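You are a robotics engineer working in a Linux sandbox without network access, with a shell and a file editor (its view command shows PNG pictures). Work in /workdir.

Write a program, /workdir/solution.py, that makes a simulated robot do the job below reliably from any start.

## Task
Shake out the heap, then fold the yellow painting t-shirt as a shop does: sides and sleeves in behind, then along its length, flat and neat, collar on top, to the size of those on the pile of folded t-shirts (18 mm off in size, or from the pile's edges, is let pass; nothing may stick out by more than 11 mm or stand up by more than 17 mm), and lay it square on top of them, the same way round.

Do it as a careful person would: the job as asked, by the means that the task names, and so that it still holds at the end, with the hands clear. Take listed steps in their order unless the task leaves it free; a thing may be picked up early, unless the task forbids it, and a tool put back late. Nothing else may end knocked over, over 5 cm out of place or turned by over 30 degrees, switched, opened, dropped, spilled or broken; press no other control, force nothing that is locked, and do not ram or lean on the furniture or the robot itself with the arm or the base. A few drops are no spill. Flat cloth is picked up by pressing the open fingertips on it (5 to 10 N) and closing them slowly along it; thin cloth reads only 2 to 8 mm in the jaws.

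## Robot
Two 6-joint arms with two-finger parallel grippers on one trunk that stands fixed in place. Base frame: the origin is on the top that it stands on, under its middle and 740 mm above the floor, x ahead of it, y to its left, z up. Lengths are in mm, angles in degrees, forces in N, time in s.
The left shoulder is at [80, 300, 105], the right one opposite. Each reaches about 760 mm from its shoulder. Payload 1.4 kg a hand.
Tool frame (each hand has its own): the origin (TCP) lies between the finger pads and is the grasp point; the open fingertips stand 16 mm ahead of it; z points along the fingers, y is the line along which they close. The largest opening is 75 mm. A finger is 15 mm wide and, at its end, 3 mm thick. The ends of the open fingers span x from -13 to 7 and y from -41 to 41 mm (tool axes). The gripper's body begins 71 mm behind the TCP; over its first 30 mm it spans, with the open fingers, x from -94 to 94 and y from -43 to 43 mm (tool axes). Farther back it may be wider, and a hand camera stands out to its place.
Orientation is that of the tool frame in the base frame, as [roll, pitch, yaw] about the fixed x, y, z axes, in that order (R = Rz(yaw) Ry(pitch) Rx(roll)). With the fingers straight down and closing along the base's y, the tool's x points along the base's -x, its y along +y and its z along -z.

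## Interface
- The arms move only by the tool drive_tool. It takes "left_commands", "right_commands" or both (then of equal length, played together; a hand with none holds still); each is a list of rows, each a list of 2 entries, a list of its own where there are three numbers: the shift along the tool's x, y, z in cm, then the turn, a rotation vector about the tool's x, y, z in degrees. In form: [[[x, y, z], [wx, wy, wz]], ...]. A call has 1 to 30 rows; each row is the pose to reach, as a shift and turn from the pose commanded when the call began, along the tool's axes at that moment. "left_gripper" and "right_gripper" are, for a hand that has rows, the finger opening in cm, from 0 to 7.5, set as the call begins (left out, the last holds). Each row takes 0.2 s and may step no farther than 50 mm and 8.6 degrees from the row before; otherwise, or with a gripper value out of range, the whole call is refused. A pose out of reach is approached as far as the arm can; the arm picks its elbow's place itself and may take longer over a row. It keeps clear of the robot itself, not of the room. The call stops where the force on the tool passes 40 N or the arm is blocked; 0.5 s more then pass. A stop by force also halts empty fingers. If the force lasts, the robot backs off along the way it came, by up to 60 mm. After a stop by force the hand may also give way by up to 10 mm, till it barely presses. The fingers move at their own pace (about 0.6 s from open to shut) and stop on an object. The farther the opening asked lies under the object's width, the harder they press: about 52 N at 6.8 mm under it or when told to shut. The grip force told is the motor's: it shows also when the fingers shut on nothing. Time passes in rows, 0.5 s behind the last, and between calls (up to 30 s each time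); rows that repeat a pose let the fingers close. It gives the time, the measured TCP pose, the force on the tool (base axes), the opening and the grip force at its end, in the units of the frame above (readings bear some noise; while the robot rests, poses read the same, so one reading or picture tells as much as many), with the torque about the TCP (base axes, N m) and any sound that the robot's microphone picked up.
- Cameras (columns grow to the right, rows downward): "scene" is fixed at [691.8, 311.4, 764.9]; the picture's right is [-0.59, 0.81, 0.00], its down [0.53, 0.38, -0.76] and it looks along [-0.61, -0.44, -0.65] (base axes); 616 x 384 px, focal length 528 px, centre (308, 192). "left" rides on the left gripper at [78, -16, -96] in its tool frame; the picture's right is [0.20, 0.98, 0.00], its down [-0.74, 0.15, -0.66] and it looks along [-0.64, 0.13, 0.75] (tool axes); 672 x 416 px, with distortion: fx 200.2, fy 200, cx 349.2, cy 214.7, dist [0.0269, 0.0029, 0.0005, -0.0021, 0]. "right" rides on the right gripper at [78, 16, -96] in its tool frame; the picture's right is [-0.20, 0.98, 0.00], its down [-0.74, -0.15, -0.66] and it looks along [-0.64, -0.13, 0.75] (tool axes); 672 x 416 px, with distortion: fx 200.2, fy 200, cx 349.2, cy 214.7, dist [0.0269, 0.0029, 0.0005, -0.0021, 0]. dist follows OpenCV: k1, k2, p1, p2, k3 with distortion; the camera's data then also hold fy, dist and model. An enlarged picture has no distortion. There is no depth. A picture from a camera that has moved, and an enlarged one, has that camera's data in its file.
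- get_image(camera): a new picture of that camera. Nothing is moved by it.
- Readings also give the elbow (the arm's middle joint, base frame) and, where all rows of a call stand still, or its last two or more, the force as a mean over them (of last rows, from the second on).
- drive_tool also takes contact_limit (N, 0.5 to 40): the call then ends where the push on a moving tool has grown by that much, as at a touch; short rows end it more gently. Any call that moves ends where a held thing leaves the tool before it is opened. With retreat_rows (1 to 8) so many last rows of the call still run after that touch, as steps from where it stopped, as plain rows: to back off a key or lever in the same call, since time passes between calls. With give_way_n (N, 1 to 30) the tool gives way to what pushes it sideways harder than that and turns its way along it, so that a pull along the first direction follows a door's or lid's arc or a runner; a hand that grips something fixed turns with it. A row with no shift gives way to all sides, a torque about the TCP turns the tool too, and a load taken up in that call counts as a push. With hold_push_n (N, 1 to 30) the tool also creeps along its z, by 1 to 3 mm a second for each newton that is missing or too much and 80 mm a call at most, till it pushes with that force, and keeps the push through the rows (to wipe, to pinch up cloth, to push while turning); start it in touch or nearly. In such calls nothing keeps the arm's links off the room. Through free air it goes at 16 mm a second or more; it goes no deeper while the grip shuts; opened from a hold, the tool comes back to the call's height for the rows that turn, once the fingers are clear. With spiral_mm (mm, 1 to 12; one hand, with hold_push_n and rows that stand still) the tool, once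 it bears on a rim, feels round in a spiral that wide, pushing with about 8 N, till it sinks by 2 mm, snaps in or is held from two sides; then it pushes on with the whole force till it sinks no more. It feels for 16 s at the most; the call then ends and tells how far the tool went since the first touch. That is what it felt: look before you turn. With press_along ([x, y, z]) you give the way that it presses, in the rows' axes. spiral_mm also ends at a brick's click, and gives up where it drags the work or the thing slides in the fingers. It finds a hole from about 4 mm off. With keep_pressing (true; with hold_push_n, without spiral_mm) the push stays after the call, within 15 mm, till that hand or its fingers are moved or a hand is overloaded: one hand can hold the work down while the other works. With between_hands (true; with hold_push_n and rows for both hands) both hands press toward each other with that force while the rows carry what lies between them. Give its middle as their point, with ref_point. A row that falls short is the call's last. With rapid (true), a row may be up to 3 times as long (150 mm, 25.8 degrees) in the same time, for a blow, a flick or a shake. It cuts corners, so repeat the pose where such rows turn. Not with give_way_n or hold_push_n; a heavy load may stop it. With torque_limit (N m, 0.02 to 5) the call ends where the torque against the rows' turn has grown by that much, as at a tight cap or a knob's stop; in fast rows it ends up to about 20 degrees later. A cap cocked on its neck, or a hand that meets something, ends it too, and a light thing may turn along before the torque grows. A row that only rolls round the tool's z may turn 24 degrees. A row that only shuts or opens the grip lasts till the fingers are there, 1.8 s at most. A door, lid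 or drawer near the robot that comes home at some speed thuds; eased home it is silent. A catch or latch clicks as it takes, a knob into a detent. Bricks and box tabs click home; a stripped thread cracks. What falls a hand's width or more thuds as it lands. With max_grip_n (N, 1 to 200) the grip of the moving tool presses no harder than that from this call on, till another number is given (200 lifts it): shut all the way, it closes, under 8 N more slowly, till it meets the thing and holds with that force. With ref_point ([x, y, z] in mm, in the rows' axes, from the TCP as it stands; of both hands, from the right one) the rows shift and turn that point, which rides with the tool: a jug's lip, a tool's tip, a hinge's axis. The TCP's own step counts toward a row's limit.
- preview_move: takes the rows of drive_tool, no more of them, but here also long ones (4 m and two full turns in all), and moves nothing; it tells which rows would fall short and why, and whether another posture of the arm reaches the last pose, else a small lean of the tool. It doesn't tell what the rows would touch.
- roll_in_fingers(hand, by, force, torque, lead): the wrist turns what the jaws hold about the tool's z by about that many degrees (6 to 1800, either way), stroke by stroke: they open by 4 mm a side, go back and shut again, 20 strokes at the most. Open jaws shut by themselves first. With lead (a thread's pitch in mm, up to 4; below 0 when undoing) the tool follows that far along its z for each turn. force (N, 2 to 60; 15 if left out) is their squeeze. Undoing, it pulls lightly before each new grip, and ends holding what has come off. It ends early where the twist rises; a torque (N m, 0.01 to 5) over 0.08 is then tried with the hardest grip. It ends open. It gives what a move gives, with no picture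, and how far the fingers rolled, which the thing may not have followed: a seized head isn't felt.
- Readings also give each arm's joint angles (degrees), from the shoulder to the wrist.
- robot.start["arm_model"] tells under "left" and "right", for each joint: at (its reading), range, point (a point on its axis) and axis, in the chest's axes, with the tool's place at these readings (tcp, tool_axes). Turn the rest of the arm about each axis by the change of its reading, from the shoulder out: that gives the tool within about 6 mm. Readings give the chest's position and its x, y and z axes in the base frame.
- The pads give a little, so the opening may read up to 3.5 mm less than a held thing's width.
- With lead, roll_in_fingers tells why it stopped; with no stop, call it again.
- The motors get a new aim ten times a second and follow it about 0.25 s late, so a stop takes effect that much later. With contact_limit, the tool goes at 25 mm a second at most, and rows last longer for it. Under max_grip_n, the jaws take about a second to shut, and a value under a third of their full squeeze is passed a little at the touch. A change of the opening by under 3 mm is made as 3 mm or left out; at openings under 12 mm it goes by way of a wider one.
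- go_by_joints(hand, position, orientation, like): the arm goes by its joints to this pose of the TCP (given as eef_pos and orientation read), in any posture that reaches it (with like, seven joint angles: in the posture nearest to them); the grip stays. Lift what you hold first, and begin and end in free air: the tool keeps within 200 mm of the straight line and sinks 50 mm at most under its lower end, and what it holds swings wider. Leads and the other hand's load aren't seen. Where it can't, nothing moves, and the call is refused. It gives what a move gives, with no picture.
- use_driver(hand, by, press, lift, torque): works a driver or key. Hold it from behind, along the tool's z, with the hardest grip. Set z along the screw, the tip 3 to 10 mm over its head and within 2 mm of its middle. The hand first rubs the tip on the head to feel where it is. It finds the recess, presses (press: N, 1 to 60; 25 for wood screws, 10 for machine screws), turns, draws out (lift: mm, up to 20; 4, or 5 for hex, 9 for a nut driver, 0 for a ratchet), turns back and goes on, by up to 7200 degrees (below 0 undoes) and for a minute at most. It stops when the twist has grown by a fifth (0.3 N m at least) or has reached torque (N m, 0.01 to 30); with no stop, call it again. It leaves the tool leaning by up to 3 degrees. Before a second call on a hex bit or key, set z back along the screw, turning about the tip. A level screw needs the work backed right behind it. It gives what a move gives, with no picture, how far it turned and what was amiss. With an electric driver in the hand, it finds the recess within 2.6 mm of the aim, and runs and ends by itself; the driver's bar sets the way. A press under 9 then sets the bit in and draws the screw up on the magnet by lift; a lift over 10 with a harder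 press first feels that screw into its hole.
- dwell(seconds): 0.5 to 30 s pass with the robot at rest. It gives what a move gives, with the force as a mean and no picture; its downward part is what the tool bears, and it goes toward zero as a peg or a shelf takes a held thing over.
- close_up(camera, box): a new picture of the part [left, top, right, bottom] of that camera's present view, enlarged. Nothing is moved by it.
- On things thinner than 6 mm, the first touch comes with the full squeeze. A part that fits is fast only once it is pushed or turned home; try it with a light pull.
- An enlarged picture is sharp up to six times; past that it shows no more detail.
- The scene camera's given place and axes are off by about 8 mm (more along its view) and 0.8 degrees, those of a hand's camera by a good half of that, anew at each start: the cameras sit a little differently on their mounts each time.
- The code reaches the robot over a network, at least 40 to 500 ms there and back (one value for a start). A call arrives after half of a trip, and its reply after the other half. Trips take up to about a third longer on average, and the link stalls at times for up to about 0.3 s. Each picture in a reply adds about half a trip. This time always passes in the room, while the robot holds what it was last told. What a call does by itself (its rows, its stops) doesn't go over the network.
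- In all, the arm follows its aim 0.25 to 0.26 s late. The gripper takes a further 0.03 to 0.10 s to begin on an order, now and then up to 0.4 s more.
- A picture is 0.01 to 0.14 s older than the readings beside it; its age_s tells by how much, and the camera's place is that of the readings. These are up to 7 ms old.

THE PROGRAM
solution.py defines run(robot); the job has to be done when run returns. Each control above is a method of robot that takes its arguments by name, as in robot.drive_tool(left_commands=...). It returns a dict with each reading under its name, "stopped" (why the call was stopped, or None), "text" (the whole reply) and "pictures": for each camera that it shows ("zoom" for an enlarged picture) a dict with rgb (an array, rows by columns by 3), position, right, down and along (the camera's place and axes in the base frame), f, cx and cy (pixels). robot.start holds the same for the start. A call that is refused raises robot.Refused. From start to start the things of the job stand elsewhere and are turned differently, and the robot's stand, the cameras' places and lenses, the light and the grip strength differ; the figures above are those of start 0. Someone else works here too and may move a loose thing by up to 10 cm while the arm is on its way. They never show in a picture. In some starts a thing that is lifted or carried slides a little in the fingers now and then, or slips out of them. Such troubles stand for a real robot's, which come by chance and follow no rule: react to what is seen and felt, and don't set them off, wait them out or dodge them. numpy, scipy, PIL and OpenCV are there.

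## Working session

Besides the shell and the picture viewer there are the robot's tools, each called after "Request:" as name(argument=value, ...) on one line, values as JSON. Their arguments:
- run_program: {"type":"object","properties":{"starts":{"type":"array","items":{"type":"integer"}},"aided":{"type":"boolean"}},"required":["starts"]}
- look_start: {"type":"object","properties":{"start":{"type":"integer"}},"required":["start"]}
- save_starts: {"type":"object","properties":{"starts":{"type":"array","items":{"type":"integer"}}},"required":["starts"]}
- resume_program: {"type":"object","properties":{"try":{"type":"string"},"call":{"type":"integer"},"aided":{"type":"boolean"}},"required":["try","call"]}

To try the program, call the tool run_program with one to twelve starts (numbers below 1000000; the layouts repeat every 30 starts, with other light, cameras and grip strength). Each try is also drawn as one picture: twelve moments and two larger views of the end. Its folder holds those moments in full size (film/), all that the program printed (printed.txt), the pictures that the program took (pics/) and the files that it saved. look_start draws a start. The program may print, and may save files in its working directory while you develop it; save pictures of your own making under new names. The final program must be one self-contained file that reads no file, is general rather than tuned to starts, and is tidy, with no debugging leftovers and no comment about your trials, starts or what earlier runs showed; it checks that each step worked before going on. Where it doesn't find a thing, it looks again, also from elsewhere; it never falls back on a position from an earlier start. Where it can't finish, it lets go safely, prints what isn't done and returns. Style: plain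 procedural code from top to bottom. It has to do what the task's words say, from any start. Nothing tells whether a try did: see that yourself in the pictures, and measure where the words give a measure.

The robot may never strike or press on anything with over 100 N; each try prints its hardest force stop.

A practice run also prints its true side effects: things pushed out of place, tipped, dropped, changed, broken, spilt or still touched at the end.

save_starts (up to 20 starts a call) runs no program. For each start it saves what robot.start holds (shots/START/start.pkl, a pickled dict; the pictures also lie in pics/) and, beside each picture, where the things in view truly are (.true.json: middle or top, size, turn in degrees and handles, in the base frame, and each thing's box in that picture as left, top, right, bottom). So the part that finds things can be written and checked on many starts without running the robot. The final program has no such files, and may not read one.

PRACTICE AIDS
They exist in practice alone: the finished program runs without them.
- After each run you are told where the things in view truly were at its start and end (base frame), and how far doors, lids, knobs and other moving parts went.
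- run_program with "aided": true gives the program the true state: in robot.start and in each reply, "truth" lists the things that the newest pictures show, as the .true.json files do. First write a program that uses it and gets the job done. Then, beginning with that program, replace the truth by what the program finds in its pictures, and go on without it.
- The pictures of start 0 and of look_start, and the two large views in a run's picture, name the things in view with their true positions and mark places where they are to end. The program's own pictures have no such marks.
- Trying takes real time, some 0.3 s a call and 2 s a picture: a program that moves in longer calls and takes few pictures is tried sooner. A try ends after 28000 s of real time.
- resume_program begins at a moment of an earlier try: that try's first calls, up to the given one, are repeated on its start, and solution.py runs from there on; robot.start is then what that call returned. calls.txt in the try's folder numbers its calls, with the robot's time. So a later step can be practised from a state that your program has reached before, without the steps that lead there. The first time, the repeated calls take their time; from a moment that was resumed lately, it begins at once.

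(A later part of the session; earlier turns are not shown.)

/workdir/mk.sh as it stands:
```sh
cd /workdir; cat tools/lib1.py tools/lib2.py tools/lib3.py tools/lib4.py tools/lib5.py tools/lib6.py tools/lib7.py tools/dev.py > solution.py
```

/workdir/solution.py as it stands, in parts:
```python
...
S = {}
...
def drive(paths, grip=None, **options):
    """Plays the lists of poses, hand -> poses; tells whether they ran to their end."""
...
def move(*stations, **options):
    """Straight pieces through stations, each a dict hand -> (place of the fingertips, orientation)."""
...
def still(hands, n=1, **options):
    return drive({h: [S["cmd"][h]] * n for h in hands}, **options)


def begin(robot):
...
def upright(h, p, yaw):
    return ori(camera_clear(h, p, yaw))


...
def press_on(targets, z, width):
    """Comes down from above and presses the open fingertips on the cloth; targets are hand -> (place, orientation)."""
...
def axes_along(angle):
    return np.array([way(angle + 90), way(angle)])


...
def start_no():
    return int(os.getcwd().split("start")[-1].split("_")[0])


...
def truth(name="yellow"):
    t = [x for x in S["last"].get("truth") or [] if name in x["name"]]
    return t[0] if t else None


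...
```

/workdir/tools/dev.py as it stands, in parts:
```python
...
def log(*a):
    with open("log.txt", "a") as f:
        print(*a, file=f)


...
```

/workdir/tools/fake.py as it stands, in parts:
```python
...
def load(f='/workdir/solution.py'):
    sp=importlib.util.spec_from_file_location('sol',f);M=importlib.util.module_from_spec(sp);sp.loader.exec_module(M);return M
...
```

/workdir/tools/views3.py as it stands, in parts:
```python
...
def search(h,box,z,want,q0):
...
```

```bash
cd /workdir; python3 - <<'E'
import re,glob,numpy as np
rows=[]
for f in sorted(glob.glob('runs/02[13]_start*/log.txt')):
    L=open(f).read().split('\n')
    for i,l in enumerate(L):
        if l.startswith('shut') and L[i-1].startswith('press'):
            t=lambda x:float(re.search(r't=([\d.]+)',x)[1])
            P=re.findall(r'([lr]) \[[^\]]*\] e\[([^\]]*)\]/\d+ tilt(\d+) F\[([^\]]*)\] o([\d.]+) g(\d+)',L[i-1]);Q=re.findall(r'([lr]) \[[^\]]*\] e\[([^\]]*)\]/\d+ tilt(\d+) F\[([^\]]*)\] o([\d.]+) g(\d+)',l)
            N=re.findall(r'([lr]) \[[^\]]*\] e\[([^\]]*)\]/\d+ tilt(\d+) F\[([^\]]*)\] o([\d.]+) g(\d+)',L[i+1])
            rows.append((f[5:16],round(t(l)-t(L[i-1]),1),[(p[3].split()[2],p[1].split()[2],p[2],q[4],q[5]) for p,q in zip(P,Q)],[(n[4],n[5]) for n in N]))
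print(len(rows),np.histogram([r[1] for r in rows],[0,1.3,1.6,2,2.5,3,4,5,6,7]))
for r in rows:
    if r[1]>2.5: print(*r)
E
head -c 1500 runs/023_start37/calls.txt
```

```text
336 (array([ 69,  25,  91,  31,   0,   2,   0, 118,   0]), array([0. , 1.3, 1.6, 2. , 2.5, 3. , 4. , 5. , 6. , 7. ]))
021_start24 5.6 [('28', '-11', '2', '7.5', '12')] []
021_start24 5.6 [('22', '-8', '3', '6.7', '8'), ('10', '-4', '2', '4.3', '45')] [('2.9', '54'), ('4.3', '44')]
021_start24 5.6 [('18', '-5', '2', '2.9', '41'), ('14', '-3', '3', '3.5', '6')] [('2.9', '41'), ('2.0', '54')]
021_start24 5.6 [('13', '-7', '28', '5.5', '9'), ('3', '-3', '27', '4.3', '10')] [('2.6', '54'), ('4.1', '8')]
021_start25 5.7 [('14', '-7', '2', '8.3', '12')] []
021_start25 5.6 [('7', '-2', '3', '2.4', '20'), ('10', '-6', '2', '2.2', '54')] [('2.3', '21'), ('2.2', '54')]
021_start25 5.7 [('10', '-5', '2', '3.2', '49'), ('12', '-2', '1', '2.4', '9')] [('3.2', '49'), ('2.3', '9')]
021_start25 5.7 [('5', '-4', '24', '4.1', '10'), ('11', '-6', '26', '2.5', '54')] [('1.9', '54'), ('2.4', '54')]
021_start26 5.6 [('21', '-9', '0', '7.1', '10')] []
021_start26 5.6 [('16', '-6', '0', '2.0', '60'), ('10', '-5', '2', '5.8', '7')] [('2.0', '60'), ('5.8', '7')]
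021_start26 5.6 [('11', '-6', '1', '3.1', '60'), ('9', '-5', '2', '7.5', '7')] [('2.7', '60'), ('4.8', '60')]
021_start26 5.7 [('15', '-4', '1', '3.4', '60'), ('24', '-8', '2', '7.5', '8')] [('3.4', '60'), ('3.7', '60')]
021_start26 5.6 [('16', '-4', '1', '7.8', '6'), ('19', '-6', '2', '4.4', '60')] [('3.1', '55'), ('4.1', '60')]
021_start26 5.6 [('8', '-2', '25', '0.0', '46'), ('7', '-6', '27', '3.4', '23')] [('36.0', '0'), ('36.4', '0')]
021_start26 5.7 [('10', '-2', '25', '0.0', '46'), ('11', '-6', '27', '5.1', '10')] [('36.0', '0'), ('36.0', '0')]
021_start27 5.9 [('14', '-5', '1', '7.0', '10')] []
021_start27 5.9 [('14', '-5', '1', '3.9', '11'), ('15', '-3', '3', '3.1', '42')] [('3.5', '10'), ('3.1', '42')]
021_start28 5.6 [('16', '-3', '1', '2.3', '48'), ('3', '-7', '3', '3.5', '10')] [('2.3', '49'), ('3.5', '10')]
021_start28 5.7 [('2', '-5', '1', '3.7', '26'), ('5', '-7', '3', '2.8', '60')] [('3.7', '26'), ('2.8', '60')]
021_start28 5.6 [('10', '-4', '1', '2.3', '23'), ('0', '-5', '3', '2.3', '60')] [('2.3', '23'), ('2.3', '60')]
021_start28 5.7 [('0', '-6', '1', '1.8', '23'), ('8', '-5', '2', '3.7', '10')] [('1.8', '22'), ('3.5', '10')]
021_start28 5.7 [('4', '-7', '2', '3.9', '56'), ('19', '-6', '3', '7.6', '8')] [('3.9', '56'), ('3.0', '54')]
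021_start29 5.7 [('14', '-5', '1', '2.0', '51'), ('15', '-6', '1', '6.8', '6')] [('2.0', '51'), ('3.0', '51')]
021_start29 5.7 [('10', '-7', '12', '4.0', '19'), ('13', '-3', '1', '2.5', '43')] [('3.8', '18'), ('2.5', '43')]
021_start29 5.7 [('6', '-2', '2', '3.0', '51'), ('10', '-3', '1', '3.5', '22')] [('3.0', '51'), ('3.5', '22')]
021_start30 5.6 [('10', '-9', '3', '7.8', '5'), ('10', '-5', '4', '4.3', '52')] [('2.4', '37'), ('4.3', '52')]
021_start30 5.6 [('4', '-1', '24', '1.9', '52'), ('0', '-2', '26', '0.0', '0')] [('35.9', '0'), ('35.9', '0')]
021_start30 5.6 [('7', '-2', '24', '3.5', '5'), ('2', '-2', '26', '5.1', '15')] [('1.9', '52'), ('4.6', '12')]
021_start31 5.6 [('21', '-9', '1', '7.0', '6')] []
021_start31 5.6 [('16', '-5', '1', '7.8', '8'), ('15', '-4', '5', '3.0', '58')] [('4.8', '59'), ('3.0', '59')]
021_start31 5.7 [('12', '-5', '1', '5.9', '6'), ('11', '-5', '5', '1.9', '59')] [('1.9', '59'), ('1.9', '59')]
021_start31 5.6 [('10', '-3', '1', '4.4', '13'), ('19', '-5', '5', '4.1', '11')] [('4.4', '12'), ('3.7', '11')]
021_start31 5.6 [('9', '-3', '26', '1.5', '59'), ('5', '-5', '29', '3.3', '6')] [('1.5', '59'), ('2.2', '59')]
021_start31 5.6 [('5', '-2', '14', '2.2', '20')] [('2.2', '20')]
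021_start32 5.7 [('19', '-5', '4', '6.0', '7'), ('9', '-3', '3', '4.2', '51')] [('3.0', '51'), ('4.2', '51')]
021_start32 5.7 [('22', '-5', '4', '3.5', '15'), ('4', '-4', '24', '2.5', '51')] [('3.2', '15'), ('2.5', '51')]
021_start32 5.7 [('22', '-4', '4', '2.5', '33'), ('13', '-4', '3', '8.0', '8')] [('2.5', '32'), ('4.0', '49')]
021_start32 5.7 [('12', '-3', '3', '5.0', '15'), ('8', '-3', '3', '5.5', '6')] [('5.0', '14'), ('2.0', '50')]
021_start33 5.6 [('16', '-6', '4', '2.0', '55'), ('10', '-5', '1', '5.5', '13')] [('2.0', '55'), ('4.7', '10')]
021_start33 5.6 [('13', '-5', '4', '5.9', '7'), ('5', '-5', '1', '4.7', '16')] [('2.3', '55'), ('4.7', '16')]
021_start33 5.6 [('14', '-4', '4', '3.5', '16'), ('7', '-3', '2', '3.5', '50')] [('3.1', '15'), ('3.5', '50')]
021_start33 5.5 [('18', '-5', '4', '5.1', '6'), ('6', '-7', '34', '3.5', '11')] [('2.3', '55'), ('3.5', '10')]
021_start33 5.6 [('17', '-5', '4', '3.9', '6'), ('10', '-3', '2', '2.7', '48')] [('2.3', '55'), ('2.7', '47')]
021_start33 5.5 [('21', '-6', '4', '2.3', '55'), ('14', '-6', '1', '3.5', '19')] [('2.3', '55'), ('3.5', '18')]
021_start45 5.6 [('22', '-9', '2', '7.4', '16')] []
021_start45 5.6 [('10', '-8', '14', '3.5', '13'), ('6', '-2', '5', '3.5', '60')] [('3.2', '12'), ('3.5', '60')]
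021_start45 3.5 [('13', '-6', '2', '3.0', '44'), ('18', '-14', '23', '3.9', '44')] [('2.8', '43'), ('3.9', '44')]
021_start45 5.7 [('14', '-4', '2', '2.1', '60'), ('18', '-16', '29', '3.9', '10')] [('2.1', '60'), ('3.9', '9')]
021_start45 5.6 [('6', '-7', '16', '4.1', '11'), ('9', '-3', '5', '2.8', '54')] [('3.9', '10'), ('2.8', '54')]
021_start45 5.7 [('12', '-4', '1', '6.9', '27'), ('21', '-5', '4', '0.9', '60')] [('6.7', '27'), ('0.9', '60')]
021_start52 5.7 [('7', '-2', '1', '2.9', '57'), ('22', '-6', '4', '3.8', '12')] [('2.9', '57'), ('3.4', '9')]
021_start52 5.6 [('10', '-4', '1', '5.5', '6'), ('8', '-4', '3', '7.3', '6')] [('3.8', '57'), ('4.0', '53')]
021_start52 5.6 [('13', '-3', '0', '2.1', '53'), ('18', '-5', '3', '4.0', '16')] [('2.1', '53'), ('3.8', '15')]
021_start52 5.6 [('12', '-3', '1', '3.4', '51'), ('14', '-13', '32', '3.6', '11')] [('3.3', '51'), ('3.4', '11')]
021_start52 5.7 [('23', '-4', '2', '5.4', '8')] [('2.5', '57')]
023_start34 5.6 [('21', '-8', '3', '6.1', '6')] [('2.5', '59')]
023_start34 5.5 [('10', '-6', '3', '2.9', '58'), ('7', '-5', '3', '4.0', '18')] [('2.9', '59'), ('4.0', '16')]
023_start34 5.6 [('10', '-7', '17', '4.3', '6'), ('10', '-5', '3', '3.6', '57')] [('2.9', '59'), ('3.6', '57')]
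023_start34 5.5 [('11', '-4', '3', '4.3', '10'), ('4', '-2', '2', '1.8', '59')] [('4.3', '9'), ('1.8', '59')]
023_start34 5.5 [('12', '-5', '3', '4.7', '16'), ('3', '-2', '2', '5.0', '10')] [('4.3', '16'), ('5.0', '10')]
023_start34 5.6 [('4', '-5', '18', '2.2', '23'), ('8', '-4', '2', '3.2', '56')] [('1.8', '22'), ('3.2', '57')]
023_start35 5.5 [('12', '-4', '3', '2.3', '59'), ('8', '-5', '2', '2.9', '20')] [('2.2', '58'), ('2.9', '21')]
023_start35 5.6 [('14', '-7', '3', '4.7', '18'), ('10', '-7', '2', '7.9', '7')] [('4.7', '17'), ('4.3', '55')]
023_start36 5.6 [('20', '-6', '3', '5.2', '12'), ('9', '-4', '2', '4.0', '50')] [('5.0', '11'), ('4.0', '50')]
023_start36 5.6 [('20', '-4', '2', '2.6', '54'), ('11', '-13', '33', '6.0', '9')] [('2.6', '54'), ('6.0', '7')]
023_start36 5.7 [('10', '-6', '3', '4.8', '54'), ('6', '-6', '5', '7.6', '7')] [('4.6', '54'), ('4.2', '53')]
023_start36 5.6 [('5', '-5', '3', '2.8', '54'), ('9', '-5', '3', '6.4', '6')] [('2.8', '54'), ('3.6', '54')]
023_start36 5.7 [('7', '-4', '3', '2.2', '54'), ('9', '-6', '3', '8.0', '6')] [('2.2', '54'), ('4.8', '51')]
023_start36 5.7 [('3', '-4', '3', '1.8', '54'), ('10', '-7', '3', '7.6', '7')] [('1.8', '54'), ('5.0', '54')]
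023_start37 5.9 [('12', '-4', '3', '4.2', '15')] [('3.8', '14')]
023_start37 5.9 [('13', '-6', '3', '6.2', '30'), ('12', '-6', '5', '2.3', '11')] [('6.1', '29'), ('2.3', '10')]
023_start37 5.9 [('8', '-7', '3', '8.3', '8'), ('12', '-5', '4', '2.7', '52')] [('4.8', '48'), ('2.7', '52')]
023_start37 5.9 [('12', '-6', '3', '7.3', '7'), ('15', '-7', '4', '6.2', '41')] [('3.8', '52'), ('5.9', '39')]
023_start37 5.8 [('15', '-5', '3', '2.5', '14'), ('6', '-13', '33', '1.7', '17')] [('2.3', '14'), ('1.4', '17')]
023_start38 5.6 [('8', '-4', '3', '2.1', '9'), ('7', '-5', '1', '5.7', '11')] [('1.8', '6'), ('5.5', '9')]
023_start38 5.5 [('18', '-5', '4', '2.6', '49'), ('13', '-5', '2', '8.1', '6')] [('2.6', '49'), ('3.9', '51')]
023_start38 5.6 [('11', '-6', '3', '6.8', '7'), ('2', '-2', '1', '2.1', '56')] [('4.2', '57'), ('2.1', '56')]
023_start38 5.6 [('6', '-3', '3', '3.4', '53'), ('8', '-4', '2', '5.2', '6')] [('3.4', '52'), ('2.9', '57')]
023_start38 5.6 [('3', '-3', '14', '2.1', '54'), ('6', '-5', '1', '2.3', '24')] [('2.1', '54'), ('2.3', '24')]
023_start39 5.8 [('6', '-2', '3', '3.1', '7'), ('10', '-6', '1', '3.6', '11')] [('3.0', '6'), ('3.5', '10')]
023_start39 5.8 [('15', '-5', '1', '7.2', '7')] [('6.8', '6')]
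023_start39 5.9 [('10', '-5', '4', '3.1', '54'), ('4', '-8', '1', '8.0', '8')] [('3.1', '54'), ('7.8', '7')]
023_start39 5.8 [('10', '-3', '4', '3.0', '49'), ('3', '-7', '1', '8.4', '9')] [('3.0', '49'), ('7.8', '7')]
023_start39 5.8 [('8', '-4', '3', '2.2', '45'), ('6', '-8', '1', '7.4', '7')] [('2.2', '45'), ('4.7', '54')]
023_start39 5.8 [('8', '-4', '3', '2.9', '54'), ('3', '-8', '0', '8.0', '6')] [('2.9', '54'), ('5.3', '51')]
023_start39 5.7 [('16', '-5', '1', '6.7', '28')] [('6.2', '26')]
023_start39 5.7 [('7', '-6', '4', '0.0', '42'), ('10', '-3', '1', '3.6', '9')] [('0.0', '41'), ('3.6', '9')]
023_start40 5.7 [('9', '-2', '1', '2.1', '50'), ('11', '-6', '3', '7.9', '7')] [('2.1', '50'), ('4.4', '50')]
023_start40 5.6 [('7', '-3', '0', '4.0', '12'), ('8', '-6', '4', '5.7', '37')] [('4.0', '11'), ('5.7', '36')]
023_start40 5.6 [('8', '-4', '1', '7.0', '13')] [('6.4', '10')]
023_start40 5.7 [('8', '-5', '3', '3.1', '40'), ('12', '-6', '3', '6.2', '8')] [('3.0', '39'), ('5.7', '6')]
023_start40 3.7 [('10', '-4', '5', '4.5', '45'), ('16', '-5', '3', '4.2', '50')] [('4.4', '45'), ('4.0', '50')]
023_start40 5.6 [('6', '-3', '0', '2.7', '22'), ('11', '-6', '4', '4.5', '50')] [('2.7', '23'), ('4.5', '50')]
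023_start40 5.6 [('6', '-3', '1', '2.6', '50'), ('16', '-7', '5', '6.2', '7')] [('2.6', '50'), ('5.9', '6')]
023_start40 5.7 [('8', '-5', '1', '7.0', '14')] [('6.2', '10')]
023_start41 5.7 [('10', '-4', '2', '3.6', '12'), ('13', '-7', '4', '6.2', '12')] [('3.4', '10'), ('5.7', '9')]
023_start41 5.7 [('9', '-5', '2', '6.0', '31'), ('4', '-3', '3', '3.6', '57')] [('5.2', '57'), ('3.6', '57')]
023_start41 5.6 [('9', '-3', '2', '2.9', '57'), ('8', '-3', '3', '3.9', '17')] [('2.9', '57'), ('3.6', '17')]
023_start41 5.7 [('5', '-3', '2', '1.8', '52'), ('9', '-4', '3', '6.8', '6')] [('1.8', '52'), ('4.7', '57')]
023_start41 5.7 [('10', '-3', '3', '3.4', '24'), ('9', '-6', '14', '3.1', '57')] [('3.4', '24'), ('3.1', '57')]
023_start42 5.8 [('24', '-10', '0', '4.3', '15')] [('3.4', '11')]
023_start42 5.7 [('12', '-3', '1', '2.4', '55'), ('9', '-3', '3', '7.3', '9')] [('2.2', '56'), ('6.9', '7')]
023_start42 5.8 [('16', '-4', '1', '8.1', '7'), ('13', '-3', '2', '4.2', '14')] [('3.4', '50'), ('4.0', '12')]
023_start42 5.8 [('10', '-4', '2', '7.5', '5'), ('8', '-3', '3', '2.4', '56')] [('4.5', '54'), ('2.4', '56')]
023_start43 5.7 [('19', '-6', '2', '5.5', '51'), ('11', '-4', '3', '4.7', '9')] [('5.2', '51'), ('4.4', '8')]
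023_start43 5.7 [('12', '-4', '3', '3.1', '9'), ('11', '-13', '35', '3.9', '8')] [('2.6', '7'), ('3.6', '7')]
023_start43 5.7 [('11', '-6', '3', '3.1', '51'), ('6', '-3', '3', '4.4', '10')] [('3.1', '51'), ('4.4', '9')]
023_start43 5.7 [('7', '-4', '8', '3.1', '51'), ('8', '-1', '3', '3.1', '5')] [('3.1', '51'), ('1.8', '50')]
023_start44 5.7 [('5', '-2', '1', '2.0', '53'), ('13', '-4', '3', '3.9', '9')] [('2.0', '54'), ('3.1', '6')]
023_start44 5.7 [('9', '-3', '3', '4.3', '11')] [('3.9', '10')]
023_start44 5.7 [('4', '-3', '1', '4.7', '32'), ('12', '-4', '3', '2.7', '10')] [('4.7', '33'), ('2.3', '8')]
023_start44 5.7 [('3', '-3', '1', '3.5', '53'), ('12', '-4', '4', '4.3', '6')] [('3.5', '53'), ('1.6', '53')]
023_start44 5.7 [('8', '-2', '1', '5.1', '8'), ('13', '-13', '33', '5.5', '7')] [('5.1', '8'), ('2.7', '53')]
023_start44 5.7 [('6', '-3', '1', '2.7', '52'), ('9', '-3', '3', '7.0', '8')] [('2.7', '53'), ('2.7', '53')]
023_start44 5.7 [('10', '-3', '3', '3.5', '15')] [('3.5', '14')]
023_start46 5.7 [('5', '-3', '2', '4.2', '9'), ('9', '-3', '1', '4.0', '8')] [('4.2', '8'), ('4.0', '7')]
023_start46 5.8 [('12', '-4', '3', '7.5', '7'), ('11', '-5', '1', '3.1', '54')] [('3.7', '52'), ('3.1', '53')]
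023_start46 5.8 [('11', '-3', '3', '4.2', '11'), ('7', '-9', '30', '3.4', '55')] [('3.9', '8'), ('3.4', '55')]
023_start46 5.7 [('10', '-4', '3', '6.4', '7'), ('11', '-4', '1', '5.7', '12')] [('6.2', '6'), ('5.2', '10')]
023_start46 5.7 [('8', '-4', '2', '4.6', '12'), ('5', '-6', '1', '4.0', '55')] [('4.5', '11'), ('4.0', '55')]
1 2.2 s drive_tool
2 2.5 s get_image
3 3.1 s get_image
4 5.7 s drive_tool
5 6.0 s get_image
6 6.6 s get_image
7 9.2 s drive_tool
8 9.7 s get_image
9 10.2 s get_image
10 12.8 s drive_tool
11 14.8 s drive_tool
12 15.2 s get_image
13 17.7 s drive_tool
14 18.0 s get_image
15 20.8 s drive_tool
16 21.2 s get_image
17 21.8 s get_image
18 24.5 s drive_tool
19 27.2 s drive_tool
20 29.0 s drive_tool
21 34.9 s drive_tool
22 38.8 s drive_tool
23 41.3 s drive_tool
24 45.4 s drive_tool
25 46.8 s drive_tool
26 48.1 s drive_tool
27 50.8 s drive_tool
28 51.3 s get_image
29 51.9 s get_image
30 54.8 s drive_tool
31 56.5 s drive_tool
32 58.0 s drive_tool
33 59.4 s drive_tool
34 61.9 s drive_tool
35 63.1 s drive_tool
36 64.5 s drive_tool
37 65.8 s drive_tool
38 68.3 s drive_tool
39 71.8 s drive_tool
40 72.9 s drive_tool
41 74.2 s drive_tool
42 75.7 s drive_tool
43 78.4 s drive_tool
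44 78.8 s get_image
45 79.3 s get_image
46 82.8 s drive_tool
47 84.5 s drive_tool
48 86.6 s drive_tool
49 87.9 s drive_tool
50 90.8 s drive_tool
51 92.2 s drive_tool
52 93.5 s drive_tool
53 94.7 s drive_tool
54 97.3 s drive_tool
55 100.7 s drive_tool
56 101.8 s drive_tool
57 103.3 s drive_tool
58 104.6 s drive_tool
59 107.2 s drive_tool
60 107.5 s get_image
61 108.1 s get_image
62 111.3 s drive_tool
63 113.0 s drive_tool
64 118.9 s drive_tool
65 120.3 s drive_tool
66 123.6 s drive_tool
67 124.8 s drive_tool
68 126.2 s drive_tool
69 127.4 s drive_tool
70 128.7 s drive_tool
71 131.2 s drive_tool
72 134.7 s drive_tool
73 
```

```bash
cd /workdir; grep -l "max_grip_n" runs/*/solution.py tools/*.py tools/old/* 2>/dev/null | head; grep -l "hold_push_n" runs/*/solution.py | head -3; ls; ls runs/023_start37
```

```text
runs/006_start11/solution.py
runs/006_start17/solution.py
runs/006_start18/solution.py
mk.sh
pics
runs
shots
solution.py
start0
tools
view
01_pile.pkl
02_heap.pkl
02_heap.png
03_one.pkl
03_one.png
04_out.pkl
04_out.png
05_out.pkl
05_out.png
06_out.pkl
06_out.png
07_out.pkl
07_out.png
08_one.pkl
08_one.png
09_out.pkl
09_out.png
10_in.pkl
10_in.png
11_out.pkl
11_out.png
12_out.pkl
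12_out.png
13_in.pkl
13_in.png
14_one.pkl
14_one.png
calls.txt
film
film.png
log.txt
pics
printed.txt
solution.py
```

```bash
cd /workdir; sh mk.sh; cat >> solution.py <<'E'


def run(robot):
    begin(robot)
    S["pile"] = (np.array([900., 900]), axes_along(0), np.array([1, 1]))
    mode = start_no() % 4
    c = np.array(truth()["centre"][:2] if "centre" in truth() else truth()["middle"][:2])
    for d in ((55, 30), (-10, 55), (40, -40), (0, 0)):
        p = c + d
        R = upright("left", p, -40)
        press_on({"left": (p, R)}, 0, 40)
        if mode == 0:
            still(["left"], 1, grip=0, max_grip_n=45, tag="shut")
        elif mode == 1:
            still(["left"], 1, grip=0, max_grip_n=25, tag="shut")
        elif mode == 2:
            p0, R0 = S["cmd"]["left"]
            drive({"left": [(p0 + [0, 0, z], R0) for z in (0, -0.5, -1, -0.5, 0.5, 2)]}, grip=0, tag="shut")
        else:
            still(["left"], 6, grip=0, tag="shut")
        move({"left": (np.r_[p, 60], R)}, step=45, tag="lift")
        still(["left"], 1, grip=40, tag="open")
E
python3 -c "
import json;print(json.load(open('shots/4/pics/000_scene.true.json'))['things'][0])"; python3 tools/fake.py 4 5 6 7
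```

```text
{'name': 'yellow painting t-shirt', 'centre': [225.0, 79.0, 35.0], 'corners': [[325.0, 50.0, 6.0], [291.0, 177.0, 10.0], [140.0, 117.0, 10.0], [157.0, -30.0, 4.0]], 'top_z': 127.0, 'own_corners': [[220.0, -2.0, 2.0], [202.0, 74.0, 1.0], [323.0, 96.0, 1.0], [152.0, 18.0, 3.0]], 'lies_open': 0.17, 'neck': [278.0, 170.0, 2.0], 'box': [224, 245, 360, 347]}
4 clock 25.0
5 clock 25.0
6 clock 29.0
7 clock 29.0
```

Request:
run_program(starts=[4,5,6,8,9,11,13,34,35,36,38,39], aided=true)

```text
start 4: the program ran to its end; ended at 31 s after 20 calls; force stops 1, the hardest at 49 N; side effects: paint shirt is still touched; picture: runs/024_start4/film.png
truly, at the start (base frame, mm): yellow painting t-shirt middle [225.0, 79.0, 35.0], its own corners (two of the hem, then the upper outer ends) [[220.0, -2.0, 2.0], [202.0, 74.0, 1.0], [323.0, 96.0, 1.0], [152.0, 18.0, 3.0]], the middle of its top edge [278.0, 170.0, 2.0], 17% lying open; folded red t-shirt middle [377.0, 358.0, 31.0], turned 81.0 degrees; folded blue t-shirt middle [368.0, 362.0, 10.0], turned 79.0 degrees
truly, at the end (base frame, mm): yellow painting t-shirt middle [209.0, 90.0, 24.0], its own corners (two of the hem, then the upper outer ends) [[251.0, -22.0, 2.0], [212.0, 73.0, 2.0], [318.0, 109.0, 1.0], [145.0, 25.0, 3.0]], the middle of its top edge [268.0, 185.0, 2.0], 20% lying open; folded blue t-shirt middle [368.0, 362.0, 10.0], turned 79.0 degrees; folded red t-shirt middle [377.0, 358.0, 31.0], turned 81.0 degrees

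start 5: the program ran to its end; ended at 36 s after 20 calls; force stops 1, the hardest at 48 N; side effects: paint shirt is still touched; picture: runs/024_start5/film.png
truly, at the start (base frame, mm): yellow painting t-shirt middle [225.0, 79.0, 35.0], its own corners (two of the hem, then the upper outer ends) [[220.0, -2.0, 2.0], [202.0, 74.0, 1.0], [323.0, 96.0, 1.0], [152.0, 18.0, 3.0]], the middle of its top edge [278.0, 170.0, 2.0], 17% lying open; folded red t-shirt middle [380.0, 424.0, 31.0], turned 89.0 degrees; folded blue t-shirt middle [371.0, 422.0, 10.0], turned 86.0 degrees
truly, at the end (base frame, mm): yellow painting t-shirt middle [205.0, 102.0, 26.0], its own corners (two of the hem, then the upper outer ends) [[290.0, 12.0, 3.0], [209.0, 74.0, 1.0], [309.0, 122.0, 1.0], [151.0, 24.0, 3.0]], the middle of its top edge [250.0, 196.0, 2.0], 19% lying open; folded blue t-shirt middle [371.0, 422.0, 10.0], turned 86.0 degrees; folded red t-shirt middle [380.0, 424.0, 31.0], turned 89.0 degrees

start 6: the program ran to its end; ended at 52 s after 20 calls; force stops 1, the hardest at 47 N; side effects: paint shirt is still touched; picture: runs/024_start6/film.png
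truly, at the start (base frame, mm): yellow painting t-shirt middle [225.0, 79.0, 35.0], its own corners (two of the hem, then the upper outer ends) [[220.0, -2.0, 2.0], [202.0, 74.0, 1.0], [323.0, 96.0, 1.0], [152.0, 18.0, 3.0]], the middle of its top edge [278.0, 170.0, 2.0], 17% lying open; folded red t-shirt middle [323.0, 410.0, 31.0], turned 82.0 degrees; folded blue t-shirt middle [314.0, 414.0, 10.0], turned 79.0 degrees
truly, at the end (base frame, mm): yellow painting t-shirt middle [209.0, 97.0, 25.0], its own corners (two of the hem, then the upper outer ends) [[235.0, -2.0, 2.0], [204.0, 73.0, 1.0], [308.0, 116.0, 1.0], [151.0, 19.0, 3.0]], the middle of its top edge [253.0, 191.0, 2.0], 19% lying open; folded blue t-shirt middle [314.0, 414.0, 10.0], turned 79.0 degrees; folded red t-shirt middle [323.0, 410.0, 31.0], turned 82.0 degrees

start 8: the program ran to its end; ended at 27 s after 20 calls; force stops 1, the hardest at 47 N; side effects: paint shirt is still touched; picture: runs/024_start8/film.png
truly, at the start (base frame, mm): yellow painting t-shirt middle [225.0, 79.0, 35.0], its own corners (two of the hem, then the upper outer ends) [[220.0, -2.0, 2.0], [202.0, 74.0, 1.0], [323.0, 96.0, 1.0], [152.0, 18.0, 3.0]], the middle of its top edge [278.0, 170.0, 2.0], 17% lying open; folded red t-shirt middle [331.0, 463.0, 31.0], turned 91.0 degrees; folded blue t-shirt middle [322.0, 458.0, 10.0], turned 89.0 degrees
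truly, at the end (base frame, mm): yellow painting t-shirt middle [208.0, 92.0, 24.0], its own corners (two of the hem, then the upper outer ends) [[258.0, 1.0, 2.0], [217.0, 67.0, 2.0], [310.0, 124.0, 1.0], [148.0, 20.0, 3.0]], the middle of its top edge [256.0, 191.0, 2.0], 19% lying open; folded blue t-shirt middle [322.0, 458.0, 10.0], turned 89.0 degrees; folded red t-shirt middle [331.0, 463.0, 31.0], turned 91.0 degrees

start 9: the program ran to its end; ended at 33 s after 20 calls; force stops 1, the hardest at 49 N; side effects: paint shirt is still touched; picture: runs/024_start9/film.png
truly, at the start (base frame, mm): yellow painting t-shirt middle [225.0, 79.0, 35.0], its own corners (two of the hem, then the upper outer ends) [[220.0, -2.0, 2.0], [202.0, 74.0, 1.0], [323.0, 96.0, 1.0], [152.0, 18.0, 3.0]], the middle of its top edge [278.0, 170.0, 2.0], 17% lying open; folded red t-shirt middle [368.0, 426.0, 31.0], turned 94.0 degrees; folded blue t-shirt middle [357.0, 419.0, 10.0], turned 92.0 degrees
truly, at the end (base frame, mm): yellow painting t-shirt middle [202.0, 102.0, 25.0], its own corners (two of the hem, then the upper outer ends) [[289.0, 26.0, 3.0], [210.0, 72.0, 1.0], [306.0, 124.0, 1.0], [153.0, 21.0, 3.0]], the middle of its top edge [241.0, 197.0, 2.0], 19% lying open; folded blue t-shirt middle [357.0, 419.0, 10.0], turned 92.0 degrees; folded red t-shirt middle [368.0, 426.0, 31.0], turned 94.0 degrees

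start 11: the program ran to its end; ended at 48 s after 20 calls; force stops 1, the hardest at 48 N; side effects: paint shirt is still touched; picture: runs/024_start11/film.png
truly, at the start (base frame, mm): yellow painting t-shirt middle [225.0, 79.0, 35.0], its own corners (two of the hem, then the upper outer ends) [[220.0, -2.0, 2.0], [202.0, 74.0, 1.0], [323.0, 96.0, 1.0], [152.0, 18.0, 3.0]], the middle of its top edge [278.0, 170.0, 2.0], 17% lying open; folded red t-shirt middle [336.0, 338.0, 31.0], turned 88.0 degrees; folded blue t-shirt middle [327.0, 337.0, 10.0], turned 86.0 degrees
truly, at the end (base frame, mm): yellow painting t-shirt middle [211.0, 90.0, 25.0], its own corners (two of the hem, then the upper outer ends) [[228.0, -6.0, 2.0], [229.0, 68.0, 1.0], [318.0, 107.0, 1.0], [144.0, 30.0, 2.0]], the middle of its top edge [266.0, 190.0, 2.0], 20% lying open; folded blue t-shirt middle [327.0, 337.0, 10.0], turned 86.0 degrees; folded red t-shirt middle [336.0, 338.0, 31.0], turned 88.0 degrees

start 13: the program ran to its end; ended at 34 s after 20 calls; force stops 1, the hardest at 44 N; side effects: paint shirt is still touched; picture: runs/024_start13/film.png
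truly, at the start (base frame, mm): yellow painting t-shirt middle [225.0, 79.0, 35.0], its own corners (two of the hem, then the upper outer ends) [[220.0, -2.0, 2.0], [202.0, 74.0, 1.0], [323.0, 96.0, 1.0], [152.0, 18.0, 3.0]], the middle of its top edge [278.0, 170.0, 2.0], 17% lying open; folded red t-shirt middle [368.0, 339.0, 31.0], turned 77.0 degrees; folded blue t-shirt middle [358.0, 341.0, 10.0], turned 75.0 degrees
truly, at the end (base frame, mm): yellow painting t-shirt middle [209.0, 94.0, 24.0], its own corners (two of the hem, then the upper outer ends) [[273.0, -6.0, 2.0], [209.0, 74.0, 1.0], [312.0, 116.0, 1.0], [149.0, 23.0, 3.0]], the middle of its top edge [253.0, 196.0, 2.0], 20% lying open; folded blue t-shirt middle [358.0, 341.0, 10.0], turned 75.0 degrees; folded red t-shirt middle [368.0, 339.0, 31.0], turned 77.0 degrees

start 34: the program ran to its end; ended at 33 s after 20 calls; force stops 1, the hardest at 51 N; side effects: paint shirt is still touched; picture: runs/024_start34/film.png
truly, at the start (base frame, mm): yellow painting t-shirt middle [225.0, 79.0, 35.0], its own corners (two of the hem, then the upper outer ends) [[220.0, -2.0, 2.0], [202.0, 74.0, 1.0], [323.0, 96.0, 1.0], [152.0, 18.0, 3.0]], the middle of its top edge [278.0, 170.0, 2.0], 17% lying open; folded red t-shirt middle [377.0, 358.0, 31.0], turned 81.0 degrees; folded blue t-shirt middle [368.0, 362.0, 10.0], turned 79.0 degrees
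truly, at the end (base frame, mm): yellow painting t-shirt middle [213.0, 87.0, 24.0], its own corners (two of the hem, then the upper outer ends) [[233.0, -16.0, 2.0], [214.0, 67.0, 1.0], [322.0, 103.0, 1.0], [148.0, 23.0, 3.0]], the middle of its top edge [270.0, 182.0, 2.0], 20% lying open; folded blue t-shirt middle [368.0, 362.0, 10.0], turned 79.0 degrees; folded red t-shirt middle [377.0, 358.0, 31.0], turned 81.0 degrees

start 35: the program ran to its end; ended at 39 s after 20 calls; force stops 1, the hardest at 49 N; side effects: paint shirt is still touched; picture: runs/024_start35/film.png
truly, at the start (base frame, mm): yellow painting t-shirt middle [225.0, 79.0, 35.0], its own corners (two of the hem, then the upper outer ends) [[220.0, -2.0, 2.0], [202.0, 74.0, 1.0], [323.0, 96.0, 1.0], [152.0, 18.0, 3.0]], the middle of its top edge [278.0, 170.0, 2.0], 17% lying open; folded red t-shirt middle [380.0, 424.0, 31.0], turned 89.0 degrees; folded blue t-shirt middle [371.0, 422.0, 10.0], turned 86.0 degrees
truly, at the end (base frame, mm): yellow painting t-shirt middle [207.0, 101.0, 25.0], its own corners (two of the hem, then the upper outer ends) [[285.0, 3.0, 2.0], [212.0, 75.0, 1.0], [313.0, 112.0, 1.0], [152.0, 26.0, 2.0]], the middle of its top edge [262.0, 186.0, 2.0], 19% lying open; folded blue t-shirt middle [371.0, 422.0, 10.0], turned 86.0 degrees; folded red t-shirt middle [380.0, 424.0, 31.0], turned 89.0 degrees

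start 36: the program ran to its end; ended at 28 s after 20 calls; force stops 1, the hardest at 49 N; side effects: paint shirt is still touched; picture: runs/024_start36/film.png
truly, at the start (base frame, mm): yellow painting t-shirt middle [225.0, 79.0, 35.0], its own corners (two of the hem, then the upper outer ends) [[220.0, -2.0, 2.0], [202.0, 74.0, 1.0], [323.0, 96.0, 1.0], [152.0, 18.0, 3.0]], the middle of its top edge [278.0, 170.0, 2.0], 17% lying open; folded red t-shirt middle [323.0, 410.0, 31.0], turned 82.0 degrees; folded blue t-shirt middle [314.0, 414.0, 10.0], turned 79.0 degrees
truly, at the end (base frame, mm): yellow painting t-shirt middle [213.0, 98.0, 25.0], its own corners (two of the hem, then the upper outer ends) [[278.0, -1.0, 2.0], [218.0, 70.0, 2.0], [320.0, 111.0, 1.0], [150.0, 25.0, 3.0]], the middle of its top edge [269.0, 186.0, 2.0], 19% lying open; folded blue t-shirt middle [314.0, 414.0, 10.0], turned 79.0 degrees; folded red t-shirt middle [323.0, 410.0, 31.0], turned 82.0 degrees

start 38: the program ran to its end; ended at 38 s after 20 calls; force stops 1, the hardest at 50 N; side effects: paint shirt is still touched; picture: runs/024_start38/film.png
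truly, at the start (base frame, mm): yellow painting t-shirt middle [225.0, 79.0, 35.0], its own corners (two of the hem, then the upper outer ends) [[220.0, -2.0, 2.0], [202.0, 74.0, 1.0], [323.0, 96.0, 1.0], [152.0, 18.0, 3.0]], the middle of its top edge [278.0, 170.0, 2.0], 17% lying open; folded red t-shirt middle [331.0, 463.0, 31.0], turned 91.0 degrees; folded blue t-shirt middle [322.0, 458.0, 10.0], turned 89.0 degrees
truly, at the end (base frame, mm): yellow painting t-shirt middle [206.0, 93.0, 24.0], its own corners (two of the hem, then the upper outer ends) [[254.0, 6.0, 2.0], [210.0, 69.0, 1.0], [308.0, 126.0, 1.0], [147.0, 21.0, 3.0]], the middle of its top edge [250.0, 194.0, 2.0], 20% lying open; folded blue t-shirt middle [322.0, 458.0, 10.0], turned 89.0 degrees; folded red t-shirt middle [331.0, 463.0, 31.0], turned 91.0 degrees

start 39: the program ran to its end; ended at 48 s after 20 calls; force stops 1, the hardest at 43 N; side effects: paint shirt is still touched; picture: runs/024_start39/film.png
truly, at the start (base frame, mm): yellow painting t-shirt middle [225.0, 79.0, 35.0], its own corners (two of the hem, then the upper outer ends) [[220.0, -2.0, 2.0], [202.0, 74.0, 1.0], [323.0, 96.0, 1.0], [152.0, 18.0, 3.0]], the middle of its top edge [278.0, 170.0, 2.0], 17% lying open; folded red t-shirt middle [368.0, 426.0, 31.0], turned 94.0 degrees; folded blue t-shirt middle [357.0, 419.0, 10.0], turned 92.0 degrees
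truly, at the end (base frame, mm): yellow painting t-shirt middle [210.0, 96.0, 26.0], its own corners (two of the hem, then the upper outer ends) [[287.0, 15.0, 2.0], [212.0, 71.0, 1.0], [319.0, 109.0, 1.0], [152.0, 21.0, 3.0]], the middle of its top edge [264.0, 186.0, 2.0], 19% lying open; folded blue t-shirt middle [357.0, 419.0, 10.0], turned 92.0 degrees; folded red t-shirt middle [368.0, 426.0, 31.0], turned 94.0 degrees
```

```bash
cd /workdir; python3 - <<'E'
import re
for m in range(4):
  for s in [4, 5, 6, 8, 9, 11, 13, 34, 35, 36, 38, 39]:
    if s%4!=m: continue
    L=[l for l in open(f'runs/024_start{s}/log.txt').read().split('\n') if not l.startswith(' ')];o=[]
    for i,l in enumerate(L):
        if l.startswith('shut'):
            t=lambda x:float(re.search(r't=([\d.]+)',x)[1]);g=lambda x:re.search(r'o[\d.]+ g\d+',x)[0]
            o.append('%.1f %s>%s'%(t(l)-t(L[i-1]),g(l),g(L[i+1])))
    print(m,s,' | '.join(o))
E
grep -h STOP runs/024_start4/log.txt
```

```text
0 4 2.1 o4.9 g59>o4.9 g58 | 1.9 o4.3 g58>o4.3 g59 | 2.3 o3.2 g59>o3.2 g59 | 2.2 o4.9 g58>o4.9 g58
0 8 1.7 o3.5 g55>o3.5 g54 | 1.8 o4.6 g51>o4.6 g50 | 1.9 o2.0 g57>o2.0 g57 | 1.9 o5.3 g56>o5.1 g55
0 36 1.8 o3.8 g45>o3.6 g44 | 1.9 o3.2 g53>o3.2 g52 | 1.8 o2.8 g53>o2.8 g52 | 1.9 o6.6 g42>o6.4 g42
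1 5 2.8 o2.4 g30>o2.4 g30 | 3.3 o3.6 g25>o3.6 g24 | 3.3 o3.6 g26>o3.6 g25 | 3.4 o5.7 g39>o5.7 g24
1 9 2.7 o3.9 g44>o3.9 g28 | 3.2 o3.6 g28>o3.6 g29 | 3.4 o3.9 g28>o3.9 g28 | 2.9 o5.4 g29>o5.1 g26
1 13 3.1 o4.7 g28>o4.3 g27 | 3.0 o4.3 g28>o4.3 g27 | 3.0 o3.4 g27>o3.4 g27 | 3.2 o4.3 g27>o4.0 g25
2 6 6.9 o2.7 g25>o2.7 g24 | 6.9 o3.5 g23>o3.5 g23 | 6.8 o2.7 g13>o2.7 g13 | 6.9 o7.0 g16>o6.2 g10
2 34 1.9 o6.1 g60>o5.8 g59 | 2.5 o5.0 g40>o5.0 g40 | 3.0 o4.0 g59>o4.0 g59 | 6.6 o6.8 g19>o6.5 g16
2 38 3.0 o4.2 g57>o3.9 g56 | 2.9 o5.2 g57>o5.2 g57 | 6.5 o3.4 g12>o3.1 g12 | 6.5 o7.8 g18>o7.0 g14
3 11 6.8 o3.7 g21>o3.4 g20 | 6.9 o4.0 g22>o3.7 g22 | 3.3 o4.7 g57>o4.7 g57 | 6.8 o8.1 g28>o7.1 g23
3 35 6.6 o4.0 g15>o3.8 g14 | 3.3 o3.8 g59>o3.6 g59 | 6.6 o4.0 g19>o4.0 g17 | 2.6 o6.8 g38>o6.7 g37
3 39 2.1 o3.6 g54>o3.4 g54 | 6.8 o3.7 g11>o3.7 g10 | 6.7 o4.2 g20>o4.1 g19 | 6.8 o6.7 g23>o6.5 g22
press t=11.7/187 | l [211 136  39] e[  4  -2 -24]/1 tilt2 F[0 0 8] o39.7 g0 c318 STOP stopped in row 4 (left hand): the force on the tool passed its limit at 49 N (the readings are from after the stop); the commanded pose is now the measured one
```

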